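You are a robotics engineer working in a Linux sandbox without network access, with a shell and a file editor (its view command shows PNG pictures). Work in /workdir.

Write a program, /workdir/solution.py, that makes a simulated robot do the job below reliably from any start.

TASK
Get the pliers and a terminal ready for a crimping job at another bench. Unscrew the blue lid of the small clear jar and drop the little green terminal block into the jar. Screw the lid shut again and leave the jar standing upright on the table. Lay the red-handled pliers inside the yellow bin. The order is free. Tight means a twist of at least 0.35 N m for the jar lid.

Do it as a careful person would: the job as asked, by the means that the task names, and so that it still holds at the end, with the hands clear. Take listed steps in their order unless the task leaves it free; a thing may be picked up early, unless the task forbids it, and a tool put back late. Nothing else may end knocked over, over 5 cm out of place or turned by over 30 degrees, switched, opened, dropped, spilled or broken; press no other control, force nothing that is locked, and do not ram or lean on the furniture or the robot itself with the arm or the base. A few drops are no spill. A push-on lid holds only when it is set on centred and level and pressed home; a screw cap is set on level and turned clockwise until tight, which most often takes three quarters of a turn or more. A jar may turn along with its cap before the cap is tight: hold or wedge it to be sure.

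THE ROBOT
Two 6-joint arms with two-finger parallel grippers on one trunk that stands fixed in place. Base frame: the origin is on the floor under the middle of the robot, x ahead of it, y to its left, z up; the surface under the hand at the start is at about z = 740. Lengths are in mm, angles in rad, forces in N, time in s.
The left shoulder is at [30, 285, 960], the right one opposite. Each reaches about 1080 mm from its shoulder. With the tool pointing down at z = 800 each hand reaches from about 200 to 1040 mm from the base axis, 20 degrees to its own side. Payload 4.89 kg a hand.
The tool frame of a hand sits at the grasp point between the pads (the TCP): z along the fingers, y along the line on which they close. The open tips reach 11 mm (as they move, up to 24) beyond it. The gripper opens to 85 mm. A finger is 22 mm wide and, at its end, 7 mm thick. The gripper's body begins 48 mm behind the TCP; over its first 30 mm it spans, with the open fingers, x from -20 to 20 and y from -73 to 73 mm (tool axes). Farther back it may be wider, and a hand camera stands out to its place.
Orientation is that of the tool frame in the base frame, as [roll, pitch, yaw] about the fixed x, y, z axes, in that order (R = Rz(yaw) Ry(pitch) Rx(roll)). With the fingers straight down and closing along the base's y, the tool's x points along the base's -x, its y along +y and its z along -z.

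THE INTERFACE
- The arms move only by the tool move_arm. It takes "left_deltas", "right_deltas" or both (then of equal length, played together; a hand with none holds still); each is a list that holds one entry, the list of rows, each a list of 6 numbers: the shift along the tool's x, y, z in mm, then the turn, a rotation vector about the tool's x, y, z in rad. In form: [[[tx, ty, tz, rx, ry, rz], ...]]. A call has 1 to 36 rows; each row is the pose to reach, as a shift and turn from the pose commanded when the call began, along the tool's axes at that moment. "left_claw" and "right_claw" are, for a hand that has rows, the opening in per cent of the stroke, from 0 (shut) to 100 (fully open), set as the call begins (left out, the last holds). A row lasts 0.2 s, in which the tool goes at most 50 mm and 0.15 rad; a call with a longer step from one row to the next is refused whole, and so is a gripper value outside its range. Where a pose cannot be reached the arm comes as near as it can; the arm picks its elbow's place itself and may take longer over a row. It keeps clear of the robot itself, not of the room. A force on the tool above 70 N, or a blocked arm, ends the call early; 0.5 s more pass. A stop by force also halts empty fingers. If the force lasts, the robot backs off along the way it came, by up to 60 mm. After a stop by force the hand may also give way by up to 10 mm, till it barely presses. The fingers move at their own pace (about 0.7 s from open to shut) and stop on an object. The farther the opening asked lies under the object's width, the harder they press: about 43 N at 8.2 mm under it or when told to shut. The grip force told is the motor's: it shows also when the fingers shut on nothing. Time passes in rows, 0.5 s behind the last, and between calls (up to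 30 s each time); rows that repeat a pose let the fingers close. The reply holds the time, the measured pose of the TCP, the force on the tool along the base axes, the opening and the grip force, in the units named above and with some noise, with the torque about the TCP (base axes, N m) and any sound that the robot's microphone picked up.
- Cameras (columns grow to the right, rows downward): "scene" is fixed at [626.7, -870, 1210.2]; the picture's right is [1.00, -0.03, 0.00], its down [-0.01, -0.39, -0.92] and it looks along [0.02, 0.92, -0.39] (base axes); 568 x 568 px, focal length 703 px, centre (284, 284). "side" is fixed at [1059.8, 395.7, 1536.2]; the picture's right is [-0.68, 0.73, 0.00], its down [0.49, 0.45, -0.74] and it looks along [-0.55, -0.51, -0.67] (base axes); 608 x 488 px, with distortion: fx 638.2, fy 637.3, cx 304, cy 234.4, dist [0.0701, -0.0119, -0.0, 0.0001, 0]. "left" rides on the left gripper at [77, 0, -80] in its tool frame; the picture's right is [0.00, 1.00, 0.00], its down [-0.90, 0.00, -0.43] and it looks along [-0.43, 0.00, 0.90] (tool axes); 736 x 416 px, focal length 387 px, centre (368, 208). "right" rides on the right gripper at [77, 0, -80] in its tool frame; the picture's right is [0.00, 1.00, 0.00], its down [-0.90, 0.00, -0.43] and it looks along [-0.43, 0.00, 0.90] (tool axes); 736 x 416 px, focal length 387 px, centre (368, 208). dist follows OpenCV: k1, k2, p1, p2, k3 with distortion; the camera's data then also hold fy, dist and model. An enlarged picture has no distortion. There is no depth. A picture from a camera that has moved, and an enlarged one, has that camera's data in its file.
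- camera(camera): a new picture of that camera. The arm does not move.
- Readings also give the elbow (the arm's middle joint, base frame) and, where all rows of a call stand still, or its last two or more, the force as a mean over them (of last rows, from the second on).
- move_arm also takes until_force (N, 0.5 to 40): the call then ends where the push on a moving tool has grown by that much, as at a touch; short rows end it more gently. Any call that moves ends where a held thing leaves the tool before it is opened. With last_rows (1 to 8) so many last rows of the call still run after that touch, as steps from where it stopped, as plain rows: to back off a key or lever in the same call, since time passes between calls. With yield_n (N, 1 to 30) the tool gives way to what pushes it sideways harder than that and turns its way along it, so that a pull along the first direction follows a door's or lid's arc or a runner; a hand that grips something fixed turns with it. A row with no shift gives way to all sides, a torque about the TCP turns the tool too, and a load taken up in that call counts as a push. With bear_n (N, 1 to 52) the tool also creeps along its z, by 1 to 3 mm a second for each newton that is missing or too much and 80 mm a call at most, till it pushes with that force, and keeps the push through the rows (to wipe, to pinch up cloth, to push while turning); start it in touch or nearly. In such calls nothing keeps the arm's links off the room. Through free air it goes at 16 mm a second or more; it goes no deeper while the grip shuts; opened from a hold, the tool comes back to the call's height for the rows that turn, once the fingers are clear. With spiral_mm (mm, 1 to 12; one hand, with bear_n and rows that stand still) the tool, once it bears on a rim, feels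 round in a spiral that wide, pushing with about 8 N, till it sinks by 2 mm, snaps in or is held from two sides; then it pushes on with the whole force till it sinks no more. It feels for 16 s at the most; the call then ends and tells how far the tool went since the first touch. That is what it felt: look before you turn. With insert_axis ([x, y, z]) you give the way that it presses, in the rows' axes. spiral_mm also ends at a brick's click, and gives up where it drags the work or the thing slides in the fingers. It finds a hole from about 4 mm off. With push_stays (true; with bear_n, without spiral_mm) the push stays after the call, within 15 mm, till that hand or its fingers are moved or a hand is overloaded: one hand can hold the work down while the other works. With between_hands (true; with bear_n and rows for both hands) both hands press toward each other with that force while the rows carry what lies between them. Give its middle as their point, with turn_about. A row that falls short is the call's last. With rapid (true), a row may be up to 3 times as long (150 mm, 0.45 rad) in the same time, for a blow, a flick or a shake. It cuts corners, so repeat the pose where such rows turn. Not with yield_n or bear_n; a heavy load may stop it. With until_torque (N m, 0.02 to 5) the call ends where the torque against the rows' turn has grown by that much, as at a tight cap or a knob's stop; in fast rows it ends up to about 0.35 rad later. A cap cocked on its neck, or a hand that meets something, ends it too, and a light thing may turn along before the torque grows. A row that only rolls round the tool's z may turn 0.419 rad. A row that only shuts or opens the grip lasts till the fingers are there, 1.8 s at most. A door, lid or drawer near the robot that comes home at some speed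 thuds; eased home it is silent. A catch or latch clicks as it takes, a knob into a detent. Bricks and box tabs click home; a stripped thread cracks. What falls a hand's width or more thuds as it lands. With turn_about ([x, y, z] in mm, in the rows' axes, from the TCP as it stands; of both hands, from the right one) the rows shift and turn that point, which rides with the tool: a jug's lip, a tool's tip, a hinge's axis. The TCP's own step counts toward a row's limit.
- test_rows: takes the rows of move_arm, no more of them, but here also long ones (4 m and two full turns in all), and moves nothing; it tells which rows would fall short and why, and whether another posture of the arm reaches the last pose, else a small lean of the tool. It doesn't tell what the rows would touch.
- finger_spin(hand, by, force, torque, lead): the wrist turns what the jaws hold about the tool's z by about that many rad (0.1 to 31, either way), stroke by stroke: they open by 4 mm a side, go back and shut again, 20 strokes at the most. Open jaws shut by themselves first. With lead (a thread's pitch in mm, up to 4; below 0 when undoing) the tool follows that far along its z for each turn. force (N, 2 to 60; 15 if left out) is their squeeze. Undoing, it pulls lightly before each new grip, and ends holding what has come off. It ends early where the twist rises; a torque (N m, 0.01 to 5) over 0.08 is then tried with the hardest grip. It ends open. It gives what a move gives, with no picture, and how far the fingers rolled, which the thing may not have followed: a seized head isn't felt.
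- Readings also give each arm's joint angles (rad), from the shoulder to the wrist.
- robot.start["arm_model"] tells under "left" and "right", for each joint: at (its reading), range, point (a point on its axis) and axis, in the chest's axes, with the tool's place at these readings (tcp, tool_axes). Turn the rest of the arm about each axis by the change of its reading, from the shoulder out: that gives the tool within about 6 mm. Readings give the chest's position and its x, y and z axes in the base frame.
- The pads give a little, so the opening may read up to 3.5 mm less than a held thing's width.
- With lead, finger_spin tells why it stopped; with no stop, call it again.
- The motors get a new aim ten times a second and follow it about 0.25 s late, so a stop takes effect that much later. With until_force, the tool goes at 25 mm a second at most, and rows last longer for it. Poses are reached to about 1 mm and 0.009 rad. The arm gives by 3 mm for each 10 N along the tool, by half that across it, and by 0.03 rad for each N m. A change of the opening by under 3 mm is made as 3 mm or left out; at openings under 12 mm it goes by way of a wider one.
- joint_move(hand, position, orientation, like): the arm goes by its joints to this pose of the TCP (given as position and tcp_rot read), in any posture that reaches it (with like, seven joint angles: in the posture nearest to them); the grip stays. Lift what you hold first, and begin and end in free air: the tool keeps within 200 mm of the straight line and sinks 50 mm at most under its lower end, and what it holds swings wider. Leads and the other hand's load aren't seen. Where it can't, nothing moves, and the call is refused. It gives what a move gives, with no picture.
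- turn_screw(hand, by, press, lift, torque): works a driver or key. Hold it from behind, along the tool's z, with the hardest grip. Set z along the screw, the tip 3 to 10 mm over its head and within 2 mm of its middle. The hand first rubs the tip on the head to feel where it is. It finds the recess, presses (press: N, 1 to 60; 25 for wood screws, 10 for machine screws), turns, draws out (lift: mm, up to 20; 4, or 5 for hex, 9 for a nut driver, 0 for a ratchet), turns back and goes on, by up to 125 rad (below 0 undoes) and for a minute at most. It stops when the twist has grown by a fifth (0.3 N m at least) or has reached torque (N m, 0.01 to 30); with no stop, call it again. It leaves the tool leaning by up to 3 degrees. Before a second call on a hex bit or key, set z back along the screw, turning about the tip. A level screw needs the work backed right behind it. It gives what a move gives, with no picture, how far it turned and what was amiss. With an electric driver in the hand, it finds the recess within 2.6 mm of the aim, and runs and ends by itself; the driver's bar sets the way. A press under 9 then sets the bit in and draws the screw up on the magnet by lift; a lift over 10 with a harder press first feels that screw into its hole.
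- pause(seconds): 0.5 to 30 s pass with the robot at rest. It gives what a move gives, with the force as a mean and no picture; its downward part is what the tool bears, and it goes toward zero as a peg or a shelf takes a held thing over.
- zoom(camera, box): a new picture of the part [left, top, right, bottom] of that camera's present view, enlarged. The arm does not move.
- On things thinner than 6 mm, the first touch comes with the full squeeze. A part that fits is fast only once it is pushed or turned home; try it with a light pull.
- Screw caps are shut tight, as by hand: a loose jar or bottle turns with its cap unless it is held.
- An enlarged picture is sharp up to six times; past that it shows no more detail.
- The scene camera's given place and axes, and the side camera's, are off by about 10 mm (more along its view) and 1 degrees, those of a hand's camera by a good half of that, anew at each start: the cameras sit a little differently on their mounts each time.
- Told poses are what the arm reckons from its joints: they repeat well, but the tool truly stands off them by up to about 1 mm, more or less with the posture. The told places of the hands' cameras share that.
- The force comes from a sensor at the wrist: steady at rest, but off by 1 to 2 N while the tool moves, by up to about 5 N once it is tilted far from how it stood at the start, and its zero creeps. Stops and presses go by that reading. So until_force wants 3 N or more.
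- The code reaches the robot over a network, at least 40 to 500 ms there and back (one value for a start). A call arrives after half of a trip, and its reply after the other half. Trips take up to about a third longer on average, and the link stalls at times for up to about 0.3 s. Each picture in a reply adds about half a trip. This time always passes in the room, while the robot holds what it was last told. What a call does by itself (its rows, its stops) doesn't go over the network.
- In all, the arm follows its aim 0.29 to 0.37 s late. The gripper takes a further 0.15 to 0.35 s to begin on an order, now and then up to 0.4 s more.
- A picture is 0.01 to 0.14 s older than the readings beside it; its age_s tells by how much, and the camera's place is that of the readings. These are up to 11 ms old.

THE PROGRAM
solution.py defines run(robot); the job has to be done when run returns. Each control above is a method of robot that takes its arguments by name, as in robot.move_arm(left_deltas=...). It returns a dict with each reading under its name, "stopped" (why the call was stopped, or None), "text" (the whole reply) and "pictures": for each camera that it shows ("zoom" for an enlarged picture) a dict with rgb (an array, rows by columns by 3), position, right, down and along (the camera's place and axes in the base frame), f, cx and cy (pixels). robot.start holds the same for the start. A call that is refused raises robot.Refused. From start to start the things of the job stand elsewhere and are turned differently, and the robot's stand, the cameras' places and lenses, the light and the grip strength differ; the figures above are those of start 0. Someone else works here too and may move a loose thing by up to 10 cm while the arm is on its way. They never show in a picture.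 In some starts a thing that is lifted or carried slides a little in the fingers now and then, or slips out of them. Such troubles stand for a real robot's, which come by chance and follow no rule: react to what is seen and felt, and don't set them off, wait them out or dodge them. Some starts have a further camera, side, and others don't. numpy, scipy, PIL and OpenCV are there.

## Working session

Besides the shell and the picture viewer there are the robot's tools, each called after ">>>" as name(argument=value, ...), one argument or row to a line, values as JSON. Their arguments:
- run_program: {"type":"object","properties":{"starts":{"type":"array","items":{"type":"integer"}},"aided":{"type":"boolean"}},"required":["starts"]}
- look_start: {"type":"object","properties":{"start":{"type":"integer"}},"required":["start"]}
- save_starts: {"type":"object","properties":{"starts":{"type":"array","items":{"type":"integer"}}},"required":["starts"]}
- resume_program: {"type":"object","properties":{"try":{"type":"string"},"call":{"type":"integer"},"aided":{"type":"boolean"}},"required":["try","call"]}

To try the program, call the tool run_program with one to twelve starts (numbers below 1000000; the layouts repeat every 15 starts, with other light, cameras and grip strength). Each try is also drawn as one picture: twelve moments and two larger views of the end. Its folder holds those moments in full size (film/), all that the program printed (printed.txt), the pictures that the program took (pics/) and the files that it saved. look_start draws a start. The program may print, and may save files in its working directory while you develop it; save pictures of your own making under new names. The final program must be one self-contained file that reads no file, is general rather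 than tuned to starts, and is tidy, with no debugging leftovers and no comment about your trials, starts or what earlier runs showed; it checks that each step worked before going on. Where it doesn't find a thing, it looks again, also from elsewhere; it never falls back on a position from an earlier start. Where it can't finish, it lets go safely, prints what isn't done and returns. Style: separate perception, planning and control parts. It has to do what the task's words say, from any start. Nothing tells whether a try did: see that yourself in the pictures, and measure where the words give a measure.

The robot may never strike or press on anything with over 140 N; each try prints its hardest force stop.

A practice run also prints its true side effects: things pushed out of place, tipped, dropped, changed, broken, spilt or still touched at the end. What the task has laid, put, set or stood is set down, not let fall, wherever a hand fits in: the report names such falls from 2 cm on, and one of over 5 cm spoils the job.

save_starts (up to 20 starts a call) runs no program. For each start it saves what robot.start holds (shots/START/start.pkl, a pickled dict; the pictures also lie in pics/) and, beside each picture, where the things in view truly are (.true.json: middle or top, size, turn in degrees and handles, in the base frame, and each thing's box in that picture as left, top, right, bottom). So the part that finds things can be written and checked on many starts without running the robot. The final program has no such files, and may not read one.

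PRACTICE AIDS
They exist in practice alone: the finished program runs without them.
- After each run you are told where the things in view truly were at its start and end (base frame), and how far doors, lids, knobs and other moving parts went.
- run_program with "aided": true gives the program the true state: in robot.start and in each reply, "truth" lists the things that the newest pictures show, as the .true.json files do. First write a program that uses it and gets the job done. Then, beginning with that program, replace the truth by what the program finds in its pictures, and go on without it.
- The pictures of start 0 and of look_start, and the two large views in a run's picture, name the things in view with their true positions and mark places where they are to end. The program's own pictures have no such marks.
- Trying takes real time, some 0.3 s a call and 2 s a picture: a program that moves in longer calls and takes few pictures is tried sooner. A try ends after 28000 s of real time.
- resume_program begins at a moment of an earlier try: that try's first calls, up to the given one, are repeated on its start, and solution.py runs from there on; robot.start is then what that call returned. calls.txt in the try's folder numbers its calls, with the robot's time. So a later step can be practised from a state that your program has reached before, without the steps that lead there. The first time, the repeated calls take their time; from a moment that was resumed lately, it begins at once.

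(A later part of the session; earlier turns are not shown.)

>>> run_program(
  starts=[524,525,526,527,528,529,530,531,532,533,534,535],
)

```text
start 524: the program ran to its end; ended at 644 s after 297 calls; force stops 0; side effects: none; picture: runs/045_start524/film.png
truly, at the start (base frame, mm): parts jar middle [600.0, 50.0, 775.0], turned -90.0 degrees; terminal block middle [771.0, -15.0, 745.0], turned 179.0 degrees; pliers middle [653.0, -329.0, 748.0], turned -170.0 degrees; parts bin middle [471.0, 516.0, 802.0], turned 122.0 degrees; claw boom middle [786.0, 288.0, 826.0], turned to -0.0 degrees (shut -25.0, open 50.0); claw turntable middle [791.0, 335.0, 815.0], turned to -0.0 degrees (shut -75.0, open 75.0); claw wrist middle [789.0, 235.0, 815.0], turned to 0.0 degrees (shut -75.0, open 75.0); claw finger middle [775.0, 196.0, 828.0], turned to 17.5 degrees (shut 0.0, open 35.0); servo claw rig middle [795.0, 335.0, 765.0], turned -90.0 degrees; claw thumb middle [815.0, 196.0, 828.0], turned to 17.5 degrees (shut 0.0, open 35.0); servo lead rig plug middle [816.0, 387.0, 762.0], turned -90.0 degrees; claw knob middle [733.0, 644.0, 769.0], turned to 0.0 degrees (shut -150.0, open 150.0); jar lid middle [600.0, 50.0, 807.0], turned -90.0 degrees; tilt knob middle [714.0, 669.0, 769.0], turned to -50.0 degrees (shut -150.0, open 150.0); roll knob middle [694.0, 694.0, 769.0], turned to -0.0 degrees (shut -150.0, open 150.0); stripboard middle [675.0, -195.0, 748.0], turned -84.0 degrees
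truly, at the end (base frame, mm): parts jar middle [601.0, 49.0, 775.0], turned -92.0 degrees; terminal block middle [600.0, 50.0, 749.0], turned 152.0 degrees; pliers middle [480.0, 529.0, 752.0], turned -147.0 degrees; parts bin middle [471.0, 516.0, 802.0], turned 122.0 degrees; tester slider middle [711.0, -457.0, 764.0], slid to -0.0 (shut 0.0, open 10.0)
truly, parts that move: claw boom turns from -25 (shut) to 50 (open) degrees: -0 at the start, -0 to -0 on the way, -0 at the end; claw turntable turns from -75 (shut) to 75 (open) degrees: -0 at the start, -0 to -0 on the way, -0 at the end; claw wrist turns from -75 (shut) to 75 (open) degrees: 0 at the start, 0 to 0 on the way, 0 at the end; claw finger turns from 0 (shut) to 35 (open) degrees: 17.5 at the start, 17.5 to 17.5 on the way, 17.5 at the end; claw thumb turns from 0 (shut) to 35 (open) degrees: 17.5 at the start, 17.5 to 17.5 on the way, 17.5 at the end; claw knob turns from -150 (shut) to 150 (open) degrees: 0 at the start, 0 to 0 on the way, 0 at the end; tilt knob turns from -150 (shut) to 150 (open) degrees: -50 at the start, -50 to -50 on the way, -50 at the end; roll knob turns from -150 (shut) to 150 (open) degrees: -0 at the start, -0 to -0 on the way, -0 at the end
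Trouble: the pliers slipped out of the fingers.
Trouble: the lid slipped out of the fingers.
The lid bears a twist of 0.59 N m.
Done: the pliers lie in the bin.
Done: the pliers were laid in, not let fall.
Done: the terminal block is in the jar.
Done: the lid is screwed tight.
Done: the jar stands upright.

start 525: the program ran to its end; ended at 446 s after 255 calls; force stops 0; side effects: none; picture: runs/045_start525/film.png
truly, at the start (base frame, mm): parts jar middle [650.0, 0.0, 775.0], turned -90.0 degrees; terminal block middle [755.0, -163.0, 745.0], turned 156.0 degrees; pliers middle [807.0, -266.0, 748.0], turned -94.0 degrees; parts bin middle [607.0, 185.0, 802.0], turned 95.0 degrees; claw boom middle [836.0, 238.0, 826.0], turned to -0.0 degrees (shut -25.0, open 50.0); claw turntable middle [841.0, 285.0, 815.0], turned to -0.0 degrees (shut -75.0, open 75.0); claw finger middle [825.0, 146.0, 828.0], turned to 17.5 degrees (shut 0.0, open 35.0); claw wrist middle [839.0, 185.0, 815.0], turned to 0.0 degrees (shut -75.0, open 75.0); claw thumb middle [865.0, 146.0, 828.0], turned to 17.5 degrees (shut 0.0, open 35.0); jar lid middle [650.0, 0.0, 807.0], turned -90.0 degrees; servo claw rig middle [845.0, 285.0, 765.0], turned -90.0 degrees; servo lead rig plug middle [866.0, 337.0, 762.0], turned -90.0 degrees; stripboard middle [725.0, -245.0, 748.0], turned -84.0 degrees
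truly, at the end (base frame, mm): parts jar middle [649.0, -1.0, 775.0], turned -92.0 degrees; terminal block middle [649.0, -1.0, 749.0], turned -34.0 degrees; pliers middle [599.0, 178.0, 752.0], turned 5.0 degrees; parts bin middle [607.0, 185.0, 802.0], turned 95.0 degrees
truly, parts that move: claw boom turns from -25 (shut) to 50 (open) degrees: -0 at the start, -0 to -0 on the way, -0 at the end; claw turntable turns from -75 (shut) to 75 (open) degrees: -0 at the start, -0 to -0 on the way, -0 at the end; claw finger turns from 0 (shut) to 35 (open) degrees: 17.5 at the start, 17.5 to 17.5 on the way, 17.5 at the end; claw wrist turns from -75 (shut) to 75 (open) degrees: 0 at the start, 0 to 0 on the way, 0 at the end; claw thumb turns from 0 (shut) to 35 (open) degrees: 17.5 at the start, 17.5 to 17.5 on the way, 17.5 at the end; tester slider slides from 0 (shut) to 10 (open) mm: -0 at the start, -0 to -0 on the way, -0 at the end
Trouble: the grip missed the terminal block.
The lid bears a twist of 0.58 N m.
Done: the pliers lie in the bin.
Done: the pliers were laid in, not let fall.
Done: the terminal block is in the jar.
Done: the lid is screwed tight.
Done: the jar stands upright.

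start 526: the program ran to its end; ended at 426 s after 229 calls; force stops 0; side effects: none; picture: runs/045_start526/film.png
truly, at the start (base frame, mm): parts jar middle [650.0, 0.0, 775.0], turned -90.0 degrees; terminal block middle [717.0, -20.0, 745.0], turned 107.0 degrees; pliers middle [803.0, -170.0, 748.0], turned -88.0 degrees; parts bin middle [634.0, 219.0, 802.0], turned 22.0 degrees; jar lid middle [650.0, 0.0, 807.0], turned -90.0 degrees; stripboard middle [725.0, -245.0, 748.0], turned -84.0 degrees; claw boom middle [836.0, 238.0, 826.0], turned to -0.0 degrees (shut -25.0, open 50.0); claw turntable middle [841.0, 285.0, 815.0], turned to -0.0 degrees (shut -75.0, open 75.0); claw finger middle [825.0, 146.0, 828.0], turned to 17.5 degrees (shut 0.0, open 35.0); claw wrist middle [839.0, 185.0, 815.0], turned to 0.0 degrees (shut -75.0, open 75.0)
truly, at the end (base frame, mm): parts jar middle [649.0, -1.0, 775.0], turned -91.0 degrees; terminal block middle [649.0, 0.0, 749.0], turned -33.0 degrees; pliers middle [645.0, 211.0, 752.0], turned 112.0 degrees; parts bin middle [634.0, 219.0, 802.0], turned 22.0 degrees
truly, parts that move: claw boom turns from -25 (shut) to 50 (open) degrees: -0 at the start, -0 to -0 on the way, -0 at the end; claw turntable turns from -75 (shut) to 75 (open) degrees: -0 at the start, -0 to -0 on the way, -0 at the end; claw finger turns from 0 (shut) to 35 (open) degrees: 17.5 at the start, 17.5 to 17.5 on the way, 17.5 at the end; claw wrist turns from -75 (shut) to 75 (open) degrees: 0 at the start, 0 to 0 on the way, 0 at the end; claw thumb turns from 0 (shut) to 35 (open) degrees: 17.5 at the start, 17.5 to 17.5 on the way, 17.5 at the end
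The lid bears a twist of 0.58 N m.
Done: the pliers lie in the bin.
Done: the pliers were laid in, not let fall.
Done: the terminal block is in the jar.
Done: the lid is screwed tight.
Done: the jar stands upright.

start 527: the program ran to its end; ended at 481 s after 229 calls; force stops 0; side effects: none; picture: runs/045_start527/film.png
truly, at the start (base frame, mm): parts jar middle [650.0, 0.0, 775.0], turned -90.0 degrees; terminal block middle [776.0, -152.0, 745.0], turned -15.0 degrees; pliers middle [763.0, -333.0, 748.0], turned 172.0 degrees; parts bin middle [580.0, 191.0, 802.0], turned -174.0 degrees; jar lid middle [650.0, 0.0, 807.0], turned -90.0 degrees; claw finger middle [825.0, 146.0, 828.0], turned to 17.5 degrees (shut 0.0, open 35.0); claw boom middle [836.0, 238.0, 826.0], turned to -0.0 degrees (shut -25.0, open 50.0); claw wrist middle [839.0, 185.0, 815.0], turned to 0.0 degrees (shut -75.0, open 75.0); claw turntable middle [841.0, 285.0, 815.0], turned to -0.0 degrees (shut -75.0, open 75.0); stripboard middle [725.0, -245.0, 748.0], turned -84.0 degrees; claw thumb middle [865.0, 146.0, 828.0], turned to 17.5 degrees (shut 0.0, open 35.0)
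truly, at the end (base frame, mm): parts jar middle [650.0, -1.0, 775.0], turned -92.0 degrees; terminal block middle [649.0, 0.0, 749.0], turned 146.0 degrees; pliers middle [573.0, 199.0, 752.0], turned -84.0 degrees; parts bin middle [580.0, 191.0, 802.0], turned -174.0 degrees
truly, parts that move: claw finger turns from 0 (shut) to 35 (open) degrees: 17.5 at the start, 17.5 to 17.5 on the way, 17.5 at the end; claw boom turns from -25 (shut) to 50 (open) degrees: -0 at the start, -0 to -0 on the way, -0 at the end; claw wrist turns from -75 (shut) to 75 (open) degrees: 0 at the start, 0 to 0 on the way, 0 at the end; claw turntable turns from -75 (shut) to 75 (open) degrees: -0 at the start, -0 to -0 on the way, -0 at the end; claw thumb turns from 0 (shut) to 35 (open) degrees: 17.5 at the start, 17.5 to 17.5 on the way, 17.5 at the end; tester slider slides from 0 (shut) to 10 (open) mm: -0 at the start, -0 to -0 on the way, -0 at the end; heater switch turns from -12 (shut) to 12 (open) degrees: -12 at the start, -12 to -12 on the way, -12 at the end
The lid bears a twist of 0.56 N m.
Done: the pliers lie in the bin.
Done: the pliers were laid in, not let fall.
Done: the terminal block is in the jar.
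Done: the lid is screwed tight.
Done: the jar stands upright.

start 528: the program ran to its end; ended at 535 s after 256 calls; force stops 0; side effects: none; picture: runs/045_start528/film.png
truly, at the start (base frame, mm): parts jar middle [600.0, 50.0, 775.0], turned -90.0 degrees; terminal block middle [695.0, 3.0, 745.0], turned 52.0 degrees; pliers middle [775.0, -197.0, 748.0], turned -89.0 degrees; parts bin middle [505.0, 264.0, 802.0], turned -58.0 degrees; claw boom middle [786.0, 288.0, 826.0], turned to -0.0 degrees (shut -25.0, open 50.0); claw turntable middle [791.0, 335.0, 815.0], turned to -0.0 degrees (shut -75.0, open 75.0); jar lid middle [600.0, 50.0, 807.0], turned -90.0 degrees; claw finger middle [775.0, 196.0, 828.0], turned to 17.5 degrees (shut 0.0, open 35.0); claw wrist middle [789.0, 235.0, 815.0], turned to 0.0 degrees (shut -75.0, open 75.0); claw thumb middle [815.0, 196.0, 828.0], turned to 17.5 degrees (shut 0.0, open 35.0); stripboard middle [675.0, -195.0, 748.0], turned -84.0 degrees; servo claw rig middle [795.0, 335.0, 765.0], turned -90.0 degrees; servo lead rig plug middle [816.0, 387.0, 762.0], turned -90.0 degrees
truly, at the end (base frame, mm): parts jar middle [600.0, 49.0, 775.0], turned -91.0 degrees; terminal block middle [600.0, 49.0, 749.0], turned -34.0 degrees; pliers middle [501.0, 251.0, 752.0], turned 32.0 degrees; parts bin middle [505.0, 264.0, 802.0], turned -58.0 degrees; tester slider middle [711.0, -457.0, 764.0], slid to -0.0 (shut 0.0, open 10.0)
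truly, parts that move: claw boom turns from -25 (shut) to 50 (open) degrees: -0 at the start, -0 to -0 on the way, -0 at the end; claw turntable turns from -75 (shut) to 75 (open) degrees: -0 at the start, -0 to -0 on the way, -0 at the end; claw finger turns from 0 (shut) to 35 (open) degrees: 17.5 at the start, 17.5 to 17.5 on the way, 17.5 at the end; claw wrist turns from -75 (shut) to 75 (open) degrees: 0 at the start, 0 to 0 on the way, 0 at the end; claw thumb turns from 0 (shut) to 35 (open) degrees: 17.5 at the start, 17.5 to 17.5 on the way, 17.5 at the end; pan knob turns from -150 (shut) to 150 (open) degrees: 0 at the start, 0 to 0 on the way, 0 at the end; tester slider slides from 0 (shut) to 10 (open) mm: -0 at the start, -0 to -0 on the way, -0 at the end
Trouble: the lid has slid too far in the fingers.
The lid bears a twist of 0.48 N m.
Done: the pliers lie in the bin.
Done: the pliers were laid in, not let fall.
Done: the terminal block is in the jar.
Done: the lid is screwed tight.
Done: the jar stands upright.

start 529: the program ran to its end; ended at 561 s after 300 calls; force stops 0; side effects: none; picture: runs/045_start529/film.png
truly, at the start (base frame, mm): parts jar middle [650.0, 50.0, 775.0], turned -90.0 degrees; terminal block middle [802.0, -74.0, 745.0], turned -72.0 degrees; pliers middle [701.0, -296.0, 748.0], turned 169.0 degrees; parts bin middle [617.0, 271.0, 802.0], turned -59.0 degrees; stripboard middle [725.0, -195.0, 748.0], turned -84.0 degrees; jar lid middle [650.0, 50.0, 807.0], turned -90.0 degrees; claw boom middle [836.0, 288.0, 826.0], turned to -0.0 degrees (shut -25.0, open 50.0); claw finger middle [825.0, 196.0, 828.0], turned to 17.5 degrees (shut 0.0, open 35.0); claw wrist middle [839.0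, 235.0, 815.0], turned to 0.0 degrees (shut -75.0, open 75.0); claw turntable middle [841.0, 335.0, 815.0], turned to -0.0 degrees (shut -75.0, open 75.0); claw thumb middle [865.0, 196.0, 828.0], turned to 17.5 degrees (shut 0.0, open 35.0)
truly, at the end (base frame, mm): parts jar middle [648.0, 49.0, 775.0], turned -93.0 degrees; terminal block middle [647.0, 50.0, 749.0], turned -123.0 degrees; pliers middle [613.0, 260.0, 752.0], turned 31.0 degrees; parts bin middle [617.0, 271.0, 802.0], turned -59.0 degrees
truly, parts that move: claw boom turns from -25 (shut) to 50 (open) degrees: -0 at the start, -0 to -0 on the way, -0 at the end; claw finger turns from 0 (shut) to 35 (open) degrees: 17.5 at the start, 17.5 to 17.5 on the way, 17.5 at the end; claw wrist turns from -75 (shut) to 75 (open) degrees: 0 at the start, 0 to 0 on the way, 0 at the end; claw turntable turns from -75 (shut) to 75 (open) degrees: -0 at the start, -0 to -0 on the way, -0 at the end; claw thumb turns from 0 (shut) to 35 (open) degrees: 17.5 at the start, 17.5 to 17.5 on the way, 17.5 at the end; tester slider slides from 0 (shut) to 10 (open) mm: -0 at the start, -0 to -0 on the way, -0 at the end; heater switch turns from -12 (shut) to 12 (open) degrees: -12 at the start, -12 to -12 on the way, -12 at the end
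Trouble: the terminal block slipped out of the fingers.
Trouble: the terminal block slipped out of the fingers.
Trouble: the terminal block slipped out of the fingers.
The lid bears a twist of 0.58 N m.
Done: the pliers lie in the bin.
Done: the pliers were laid in, not let fall.
Done: the terminal block is in the jar.
Done: the lid is screwed tight.
Done: the jar stands upright.

start 530: the program ran to its end; ended at 793 s after 394 calls; force stops 0; side effects: none; picture: runs/045_start530/film.png
truly, at the start (base frame, mm): parts jar middle [650.0, 50.0, 775.0], turned -90.0 degrees; terminal block middle [715.0, -95.0, 745.0], turned -172.0 degrees; pliers middle [807.0, -216.0, 748.0], turned -94.0 degrees; parts bin middle [515.0, 339.0, 802.0], turned -108.0 degrees; claw turntable middle [841.0, 335.0, 815.0], turned to -0.0 degrees (shut -75.0, open 75.0); claw boom middle [836.0, 288.0, 826.0], turned to -0.0 degrees (shut -25.0, open 50.0); claw wrist middle [839.0, 235.0, 815.0], turned to 0.0 degrees (shut -75.0, open 75.0); claw finger middle [825.0, 196.0, 828.0], turned to 17.5 degrees (shut 0.0, open 35.0); servo claw rig middle [845.0, 335.0, 765.0], turned -90.0 degrees; servo lead rig plug middle [866.0, 387.0, 762.0], turned -90.0 degrees; claw thumb middle [865.0, 196.0, 828.0], turned to 17.5 degrees (shut 0.0, open 35.0); jar lid middle [650.0, 50.0, 807.0], turned -90.0 degrees; claw knob middle [783.0, 644.0, 769.0], turned to 0.0 degrees (shut -150.0, open 150.0); stripboard middle [725.0, -195.0, 748.0], turned -84.0 degrees; tilt knob middle [764.0, 669.0, 769.0], turned to -50.0 degrees (shut -150.0, open 150.0); roll knob middle [744.0, 694.0, 769.0], turned to -0.0 degrees (shut -150.0, open 150.0)
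truly, at the end (base frame, mm): parts jar middle [651.0, 49.0, 775.0], turned -94.0 degrees; terminal block middle [651.0, 48.0, 749.0], turned 149.0 degrees; pliers middle [504.0, 334.0, 752.0], turned -19.0 degrees; parts bin middle [515.0, 339.0, 802.0], turned -108.0 degrees
truly, parts that move: claw turntable turns from -75 (shut) to 75 (open) degrees: -0 at the start, -0 to -0 on the way, -0 at the end; claw boom turns from -25 (shut) to 50 (open) degrees: -0 at the start, -0 to -0 on the way, -0 at the end; claw wrist turns from -75 (shut) to 75 (open) degrees: 0 at the start, 0 to 0 on the way, 0 at the end; claw finger turns from 0 (shut) to 35 (open) degrees: 17.5 at the start, 17.5 to 17.5 on the way, 17.5 at the end; claw thumb turns from 0 (shut) to 35 (open) degrees: 17.5 at the start, 17.5 to 17.5 on the way, 17.5 at the end; claw knob turns from -150 (shut) to 150 (open) degrees: 0 at the start, 0 to 0 on the way, 0 at the end; tilt knob turns from -150 (shut) to 150 (open) degrees: -50 at the start, -50 to -50 on the way, -50 at the end; roll knob turns from -150 (shut) to 150 (open) degrees: -0 at the start, -0 to -0 on the way, -0 at the end
Trouble: the terminal block slipped out of the fingers.
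The lid bears a twist of 0.52 N m.
Trouble: the lid has slid too far in the fingers.
The lid bears a twist of 0.52 N m.
Done: the pliers lie in the bin.
Done: the pliers were laid in, not let fall.
Done: the terminal block is in the jar.
Done: the lid is screwed tight.
Done: the jar stands upright.

start 531: the program ran to its end; ended at 416 s after 230 calls; force stops 0; side effects: none; picture: runs/045_start531/film.png
truly, at the start (base frame, mm): parts jar middle [700.0, 0.0, 775.0], turned -90.0 degrees; terminal block middle [856.0, -88.0, 745.0], turned -62.0 degrees; pliers middle [865.0, -167.0, 748.0], turned -176.0 degrees; parts bin middle [667.0, 190.0, 802.0], turned -74.0 degrees; jar lid middle [700.0, 0.0, 807.0], turned -90.0 degrees; stripboard middle [775.0, -245.0, 748.0], turned -84.0 degrees
truly, at the end (base frame, mm): parts jar middle [698.0, 0.0, 775.0], turned -90.0 degrees; terminal block middle [697.0, 0.0, 749.0], turned -36.0 degrees; pliers middle [676.0, 202.0, 752.0], turned -163.0 degrees; parts bin middle [667.0, 190.0, 802.0], turned -74.0 degrees
truly, parts that move: claw finger turns from 0 (shut) to 35 (open) degrees: 17.5 at the start, 17.5 to 17.5 on the way, 17.5 at the end; claw thumb turns from 0 (shut) to 35 (open) degrees: 17.5 at the start, 17.5 to 17.5 on the way, 17.5 at the end; claw wrist turns from -75 (shut) to 75 (open) degrees: 0 at the start, 0 to 0 on the way, 0 at the end; claw boom turns from -25 (shut) to 50 (open) degrees: -0 at the start, -0 to -0 on the way, -0 at the end; claw turntable turns from -75 (shut) to 75 (open) degrees: -0 at the start, -0 to -0 on the way, -0 at the end
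The lid bears a twist of 0.46 N m.
Done: the pliers lie in the bin.
Done: the pliers were laid in, not let fall.
Done: the terminal block is in the jar.
Done: the lid is screwed tight.
Done: the jar stands upright.

start 532: the program ran to its end; ended at 459 s after 236 calls; force stops 0; side effects: none; picture: runs/045_start532/film.png
truly, at the start (base frame, mm): parts jar middle [600.0, -50.0, 775.0], turned -90.0 degrees; terminal block middle [688.0, -203.0, 745.0], turned 149.0 degrees; pliers middle [530.0, -294.0, 748.0], turned 138.0 degrees; parts bin middle [520.0, 282.0, 802.0], turned -80.0 degrees; jar lid middle [600.0, -50.0, 807.0], turned -90.0 degrees; stripboard middle [675.0, -295.0, 748.0], turned -84.0 degrees; claw boom middle [786.0, 188.0, 826.0], turned to -0.0 degrees (shut -25.0, open 50.0); claw finger middle [775.0, 96.0, 828.0], turned to 17.5 degrees (shut 0.0, open 35.0); claw wrist middle [789.0, 135.0, 815.0], turned to 0.0 degrees (shut -75.0, open 75.0); claw turntable middle [791.0, 235.0, 815.0], turned to -0.0 degrees (shut -75.0, open 75.0); claw thumb middle [815.0, 96.0, 828.0], turned to 17.5 degrees (shut 0.0, open 35.0)
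truly, at the end (base frame, mm): parts jar middle [600.0, -50.0, 775.0], turned -91.0 degrees; terminal block middle [600.0, -49.0, 749.0], turned -35.0 degrees; pliers middle [530.0, 291.0, 752.0], turned -170.0 degrees; parts bin middle [520.0, 282.0, 802.0], turned -80.0 degrees; tester slider middle [711.0, -557.0, 764.0], slid to -0.0 (shut 0.0, open 10.0); cell tester middle [695.0, -525.0, 755.0], turned -90.0 degrees
truly, parts that move: claw boom turns from -25 (shut) to 50 (open) degrees: -0 at the start, -0 to -0 on the way, -0 at the end; claw finger turns from 0 (shut) to 35 (open) degrees: 17.5 at the start, 17.5 to 17.5 on the way, 17.5 at the end; claw wrist turns from -75 (shut) to 75 (open) degrees: 0 at the start, 0 to 0 on the way, 0 at the end; claw turntable turns from -75 (shut) to 75 (open) degrees: -0 at the start, -0 to -0 on the way, -0 at the end; claw thumb turns from 0 (shut) to 35 (open) degrees: 17.5 at the start, 17.5 to 17.5 on the way, 17.5 at the end; pan knob turns from -150 (shut) to 150 (open) degrees: 0 at the start, 0 to 0 on the way, 0 at the end; roll knob turns from -150 (shut) to 150 (open) degrees: -0 at the start, -0 to -0 on the way, -0 at the end; tilt knob turns from -150 (shut) to 150 (open) degrees: -50 at the start, -50 to -50 on the way, -50 at the end
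The lid bears a twist of 0.52 N m.
Done: the pliers lie in the bin.
Done: the pliers were laid in, not let fall.
Done: the terminal block is in the jar.
Done: the lid is screwed tight.
Done: the jar stands upright.

start 533: the program ran to its end; ended at 423 s after 229 calls; force stops 0; side effects: none; picture: runs/045_start533/film.png
truly, at the start (base frame, mm): parts jar middle [650.0, 0.0, 775.0], turned -90.0 degrees; terminal block middle [748.0, -169.0, 745.0], turned 108.0 degrees; pliers middle [739.0, -347.0, 748.0], turned -174.0 degrees; parts bin middle [577.0, 226.0, 802.0], turned 136.0 degrees; claw boom middle [836.0, 238.0, 826.0], turned to -0.0 degrees (shut -25.0, open 50.0); claw finger middle [825.0, 146.0, 828.0], turned to 17.5 degrees (shut 0.0, open 35.0); claw wrist middle [839.0, 185.0, 815.0], turned to 0.0 degrees (shut -75.0, open 75.0); claw turntable middle [841.0, 285.0, 815.0], turned to -0.0 degrees (shut -75.0, open 75.0); claw thumb middle [865.0, 146.0, 828.0], turned to 17.5 degrees (shut 0.0, open 35.0); jar lid middle [650.0, 0.0, 807.0], turned -90.0 degrees; servo claw rig middle [845.0, 285.0, 765.0], turned -90.0 degrees; servo lead rig plug middle [866.0, 337.0, 762.0], turned -90.0 degrees
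truly, at the end (base frame, mm): parts jar middle [648.0, 0.0, 775.0], turned -91.0 degrees; terminal block middle [648.0, 0.0, 749.0], turned 152.0 degrees; pliers middle [578.0, 239.0, 752.0], turned -134.0 degrees; parts bin middle [577.0, 226.0, 802.0], turned 136.0 degrees
truly, parts that move: claw boom turns from -25 (shut) to 50 (open) degrees: -0 at the start, -0 to -0 on the way, -0 at the end; claw finger turns from 0 (shut) to 35 (open) degrees: 17.5 at the start, 17.5 to 17.5 on the way, 17.5 at the end; claw wrist turns from -75 (shut) to 75 (open) degrees: 0 at the start, 0 to 0 on the way, 0 at the end; claw turntable turns from -75 (shut) to 75 (open) degrees: -0 at the start, -0 to -0 on the way, -0 at the end; claw thumb turns from 0 (shut) to 35 (open) degrees: 17.5 at the start, 17.5 to 17.5 on the way, 17.5 at the end; tester slider slides from 0 (shut) to 10 (open) mm: -0 at the start, -0 to -0 on the way, -0 at the end; heater switch turns from -12 (shut) to 12 (open) degrees: -12 at the start, -12 to -12 on the way, -12 at the end
The lid bears a twist of 0.57 N m.
Done: the pliers lie in the bin.
Done: the pliers were laid in, not let fall.
Done: the terminal block is in the jar.
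Done: the lid is screwed tight.
Done: the jar stands upright.

start 534: the program ran to its end; ended at 518 s after 302 calls; force stops 0; side effects: none; picture: runs/045_start534/film.png
truly, at the start (base frame, mm): parts jar middle [700.0, 50.0, 775.0], turned -90.0 degrees; terminal block middle [896.0, -20.0, 745.0], turned 106.0 degrees; pliers middle [894.0, -113.0, 748.0], turned -3.0 degrees; parts bin middle [650.0, 274.0, 802.0], turned 68.0 degrees; jar lid middle [700.0, 50.0, 807.0], turned -90.0 degrees; stripboard middle [775.0, -195.0, 748.0], turned -84.0 degrees
truly, at the end (base frame, mm): parts jar middle [701.0, 49.0, 775.0], turned -92.0 degrees; terminal block middle [701.0, 50.0, 749.0], turned 147.0 degrees; pliers middle [662.0, 276.0, 752.0], turned 158.0 degrees; parts bin middle [650.0, 274.0, 802.0], turned 68.0 degrees
truly, parts that move: claw finger turns from 0 (shut) to 35 (open) degrees: 17.5 at the start, 17.5 to 17.5 on the way, 17.5 at the end; claw thumb turns from 0 (shut) to 35 (open) degrees: 17.5 at the start, 17.5 to 17.5 on the way, 17.5 at the end; claw wrist turns from -75 (shut) to 75 (open) degrees: 0 at the start, 0 to 0 on the way, 0 at the end; claw boom turns from -25 (shut) to 50 (open) degrees: -0 at the start, -0 to -0 on the way, -0 at the end; claw turntable turns from -75 (shut) to 75 (open) degrees: -0 at the start, -0 to -0 on the way, -0 at the end
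The lid bears a twist of 0.50 N m.
Done: the pliers lie in the bin.
Done: the pliers were laid in, not let fall.
Done: the terminal block is in the jar.
Done: the lid is screwed tight.
Done: the jar stands upright.

start 535: the program ran to its end; ended at 508 s after 269 calls; force stops 0; side effects: none; picture: runs/045_start535/film.png
truly, at the start (base frame, mm): parts jar middle [650.0, 50.0, 775.0], turned -90.0 degrees; terminal block middle [826.0, -20.0, 745.0], turned 0.0 degrees; pliers middle [820.0, -172.0, 748.0], turned -77.0 degrees; parts bin middle [536.0, 370.0, 802.0], turned -170.0 degrees; claw turntable middle [841.0, 335.0, 815.0], turned to -0.0 degrees (shut -75.0, open 75.0); claw boom middle [836.0, 288.0, 826.0], turned to -0.0 degrees (shut -25.0, open 50.0); claw wrist middle [839.0, 235.0, 815.0], turned to 0.0 degrees (shut -75.0, open 75.0); servo lead rig plug middle [866.0, 387.0, 762.0], turned -90.0 degrees; claw knob middle [783.0, 644.0, 769.0], turned to 0.0 degrees (shut -150.0, open 150.0); jar lid middle [650.0, 50.0, 807.0], turned -90.0 degrees; claw finger middle [825.0, 196.0, 828.0], turned to 17.5 degrees (shut 0.0, open 35.0); servo claw rig middle [845.0, 335.0, 765.0], turned -90.0 degrees; tilt knob middle [764.0, 669.0, 769.0], turned to -50.0 degrees (shut -150.0, open 150.0); stripboard middle [725.0, -195.0, 748.0], turned -84.0 degrees; roll knob middle [744.0, 694.0, 769.0], turned to -0.0 degrees (shut -150.0, open 150.0); claw thumb middle [865.0, 196.0, 828.0], turned to 17.5 degrees (shut 0.0, open 35.0)
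truly, at the end (base frame, mm): parts jar middle [649.0, 49.0, 775.0], turned -92.0 degrees; terminal block middle [648.0, 50.0, 749.0], turned 153.0 degrees; pliers middle [528.0, 378.0, 752.0], turned -80.0 degrees; parts bin middle [536.0, 370.0, 802.0], turned -170.0 degrees
truly, parts that move: claw turntable turns from -75 (shut) to 75 (open) degrees: -0 at the start, -0 to -0 on the way, -0 at the end; claw boom turns from -25 (shut) to 50 (open) degrees: -0 at the start, -0 to -0 on the way, -0 at the end; claw wrist turns from -75 (shut) to 75 (open) degrees: 0 at the start, 0 to 0 on the way, 0 at the end; claw knob turns from -150 (shut) to 150 (open) degrees: 0 at the start, 0 to 0 on the way, 0 at the end; claw finger turns from 0 (shut) to 35 (open) degrees: 17.5 at the start, 17.5 to 17.5 on the way, 17.5 at the end; tilt knob turns from -150 (shut) to 150 (open) degrees: -50 at the start, -50 to -50 on the way, -50 at the end; roll knob turns from -150 (shut) to 150 (open) degrees: -0 at the start, -0 to -0 on the way, -0 at the end; claw thumb turns from 0 (shut) to 35 (open) degrees: 17.5 at the start, 17.5 to 17.5 on the way, 17.5 at the end
The lid bears a twist of 0.54 N m.
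Done: the pliers lie in the bin.
Done: the pliers were laid in, not let fall.
Done: the terminal block is in the jar.
Done: the lid is screwed tight.
Done: the jar stands upright.
```

```bash
cd /workdir; cmp solution.py runs/045_start535/solution.py && echo same; cat runs/045_*/printed.txt | grep -E "Trouble|NOT" | sort | uniq -c; cat runs/045_*/printed.txt | grep twist | sort | sed -n '1p;$p'; python3 - <<'E'
import glob,cv2,numpy as np
tiles=[]
for s in range(524,536):
    im=cv2.imread(sorted(glob.glob(f'runs/045_start{s}/film/*.png'))[-1]); im=cv2.resize(im,(380,380),interpolation=cv2.INTER_AREA)
    cv2.putText(im,str(s),(5,20),0,0.7,(0,0,255),2); tiles.append(im)
cv2.imwrite('dev/ends_045.png',np.vstack([np.hstack(tiles[i:i+4]) for i in range(0,12,4)]))
E
```

```text
same
      1 Trouble: the grip missed the terminal block.
      2 Trouble: the lid has slid too far in the fingers.
      1 Trouble: the lid slipped out of the fingers.
      1 Trouble: the pliers slipped out of the fingers.
      4 Trouble: the terminal block slipped out of the fingers.
The lid bears a twist of 0.46 N m.
The lid bears a twist of 0.59 N m.
```

View /workdir/dev/ends_045.png

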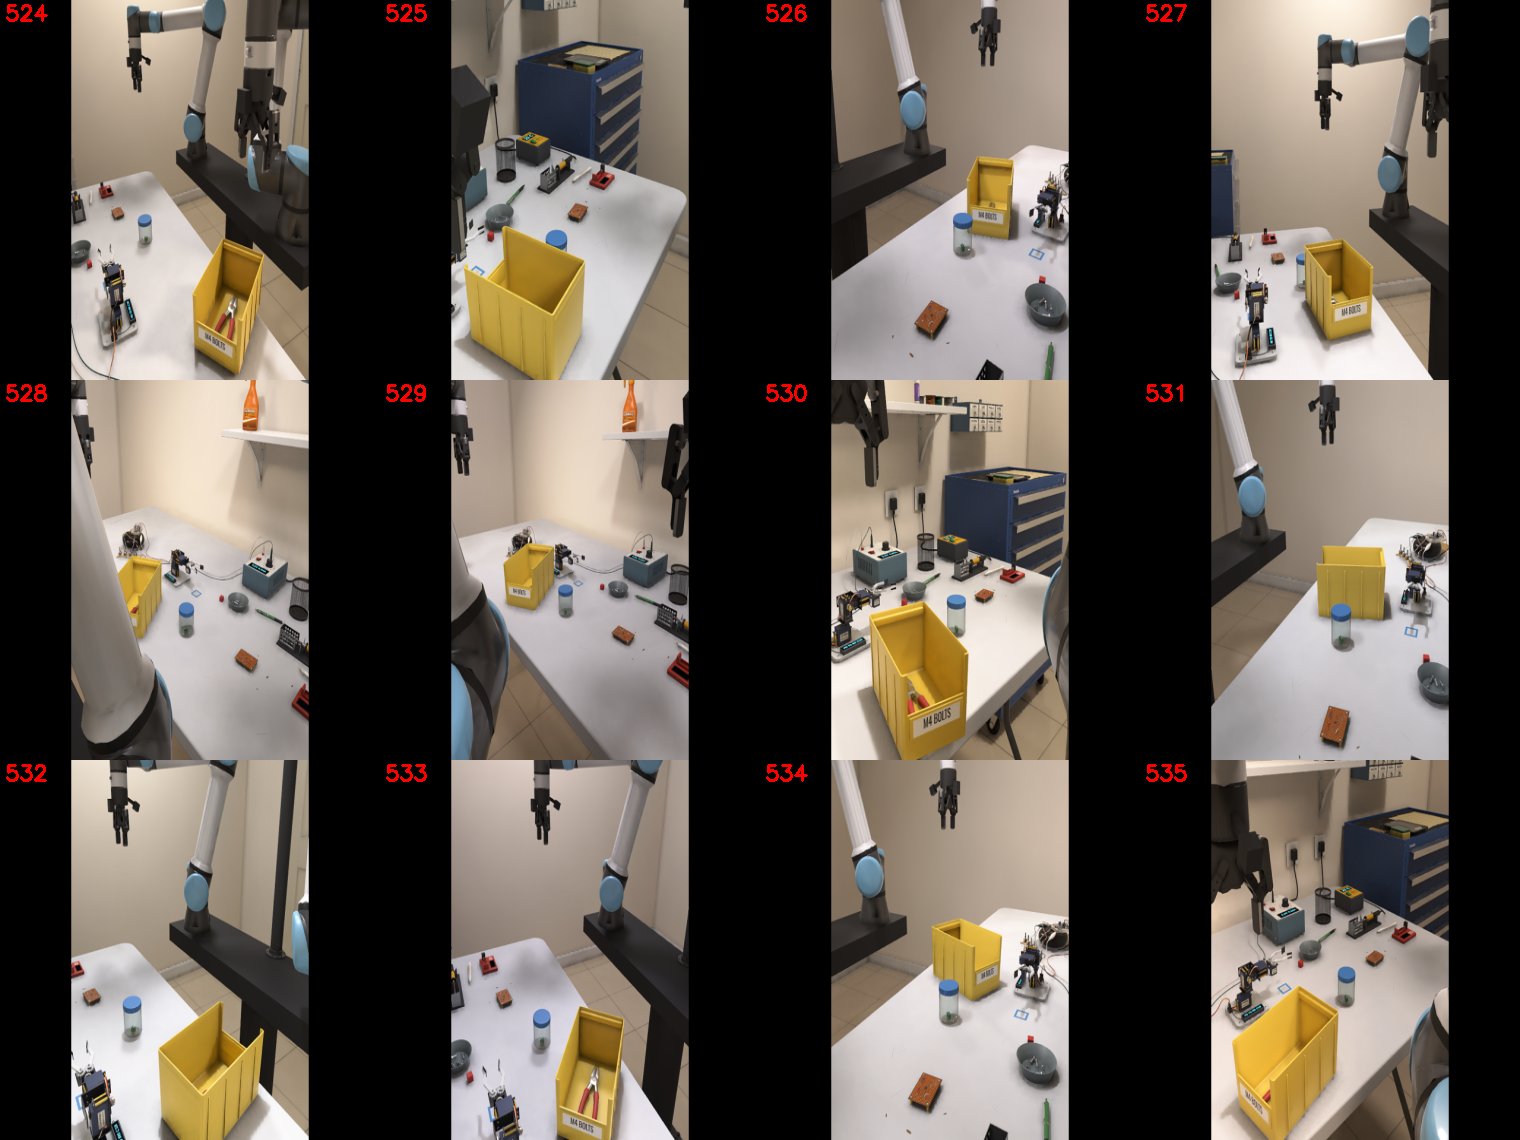

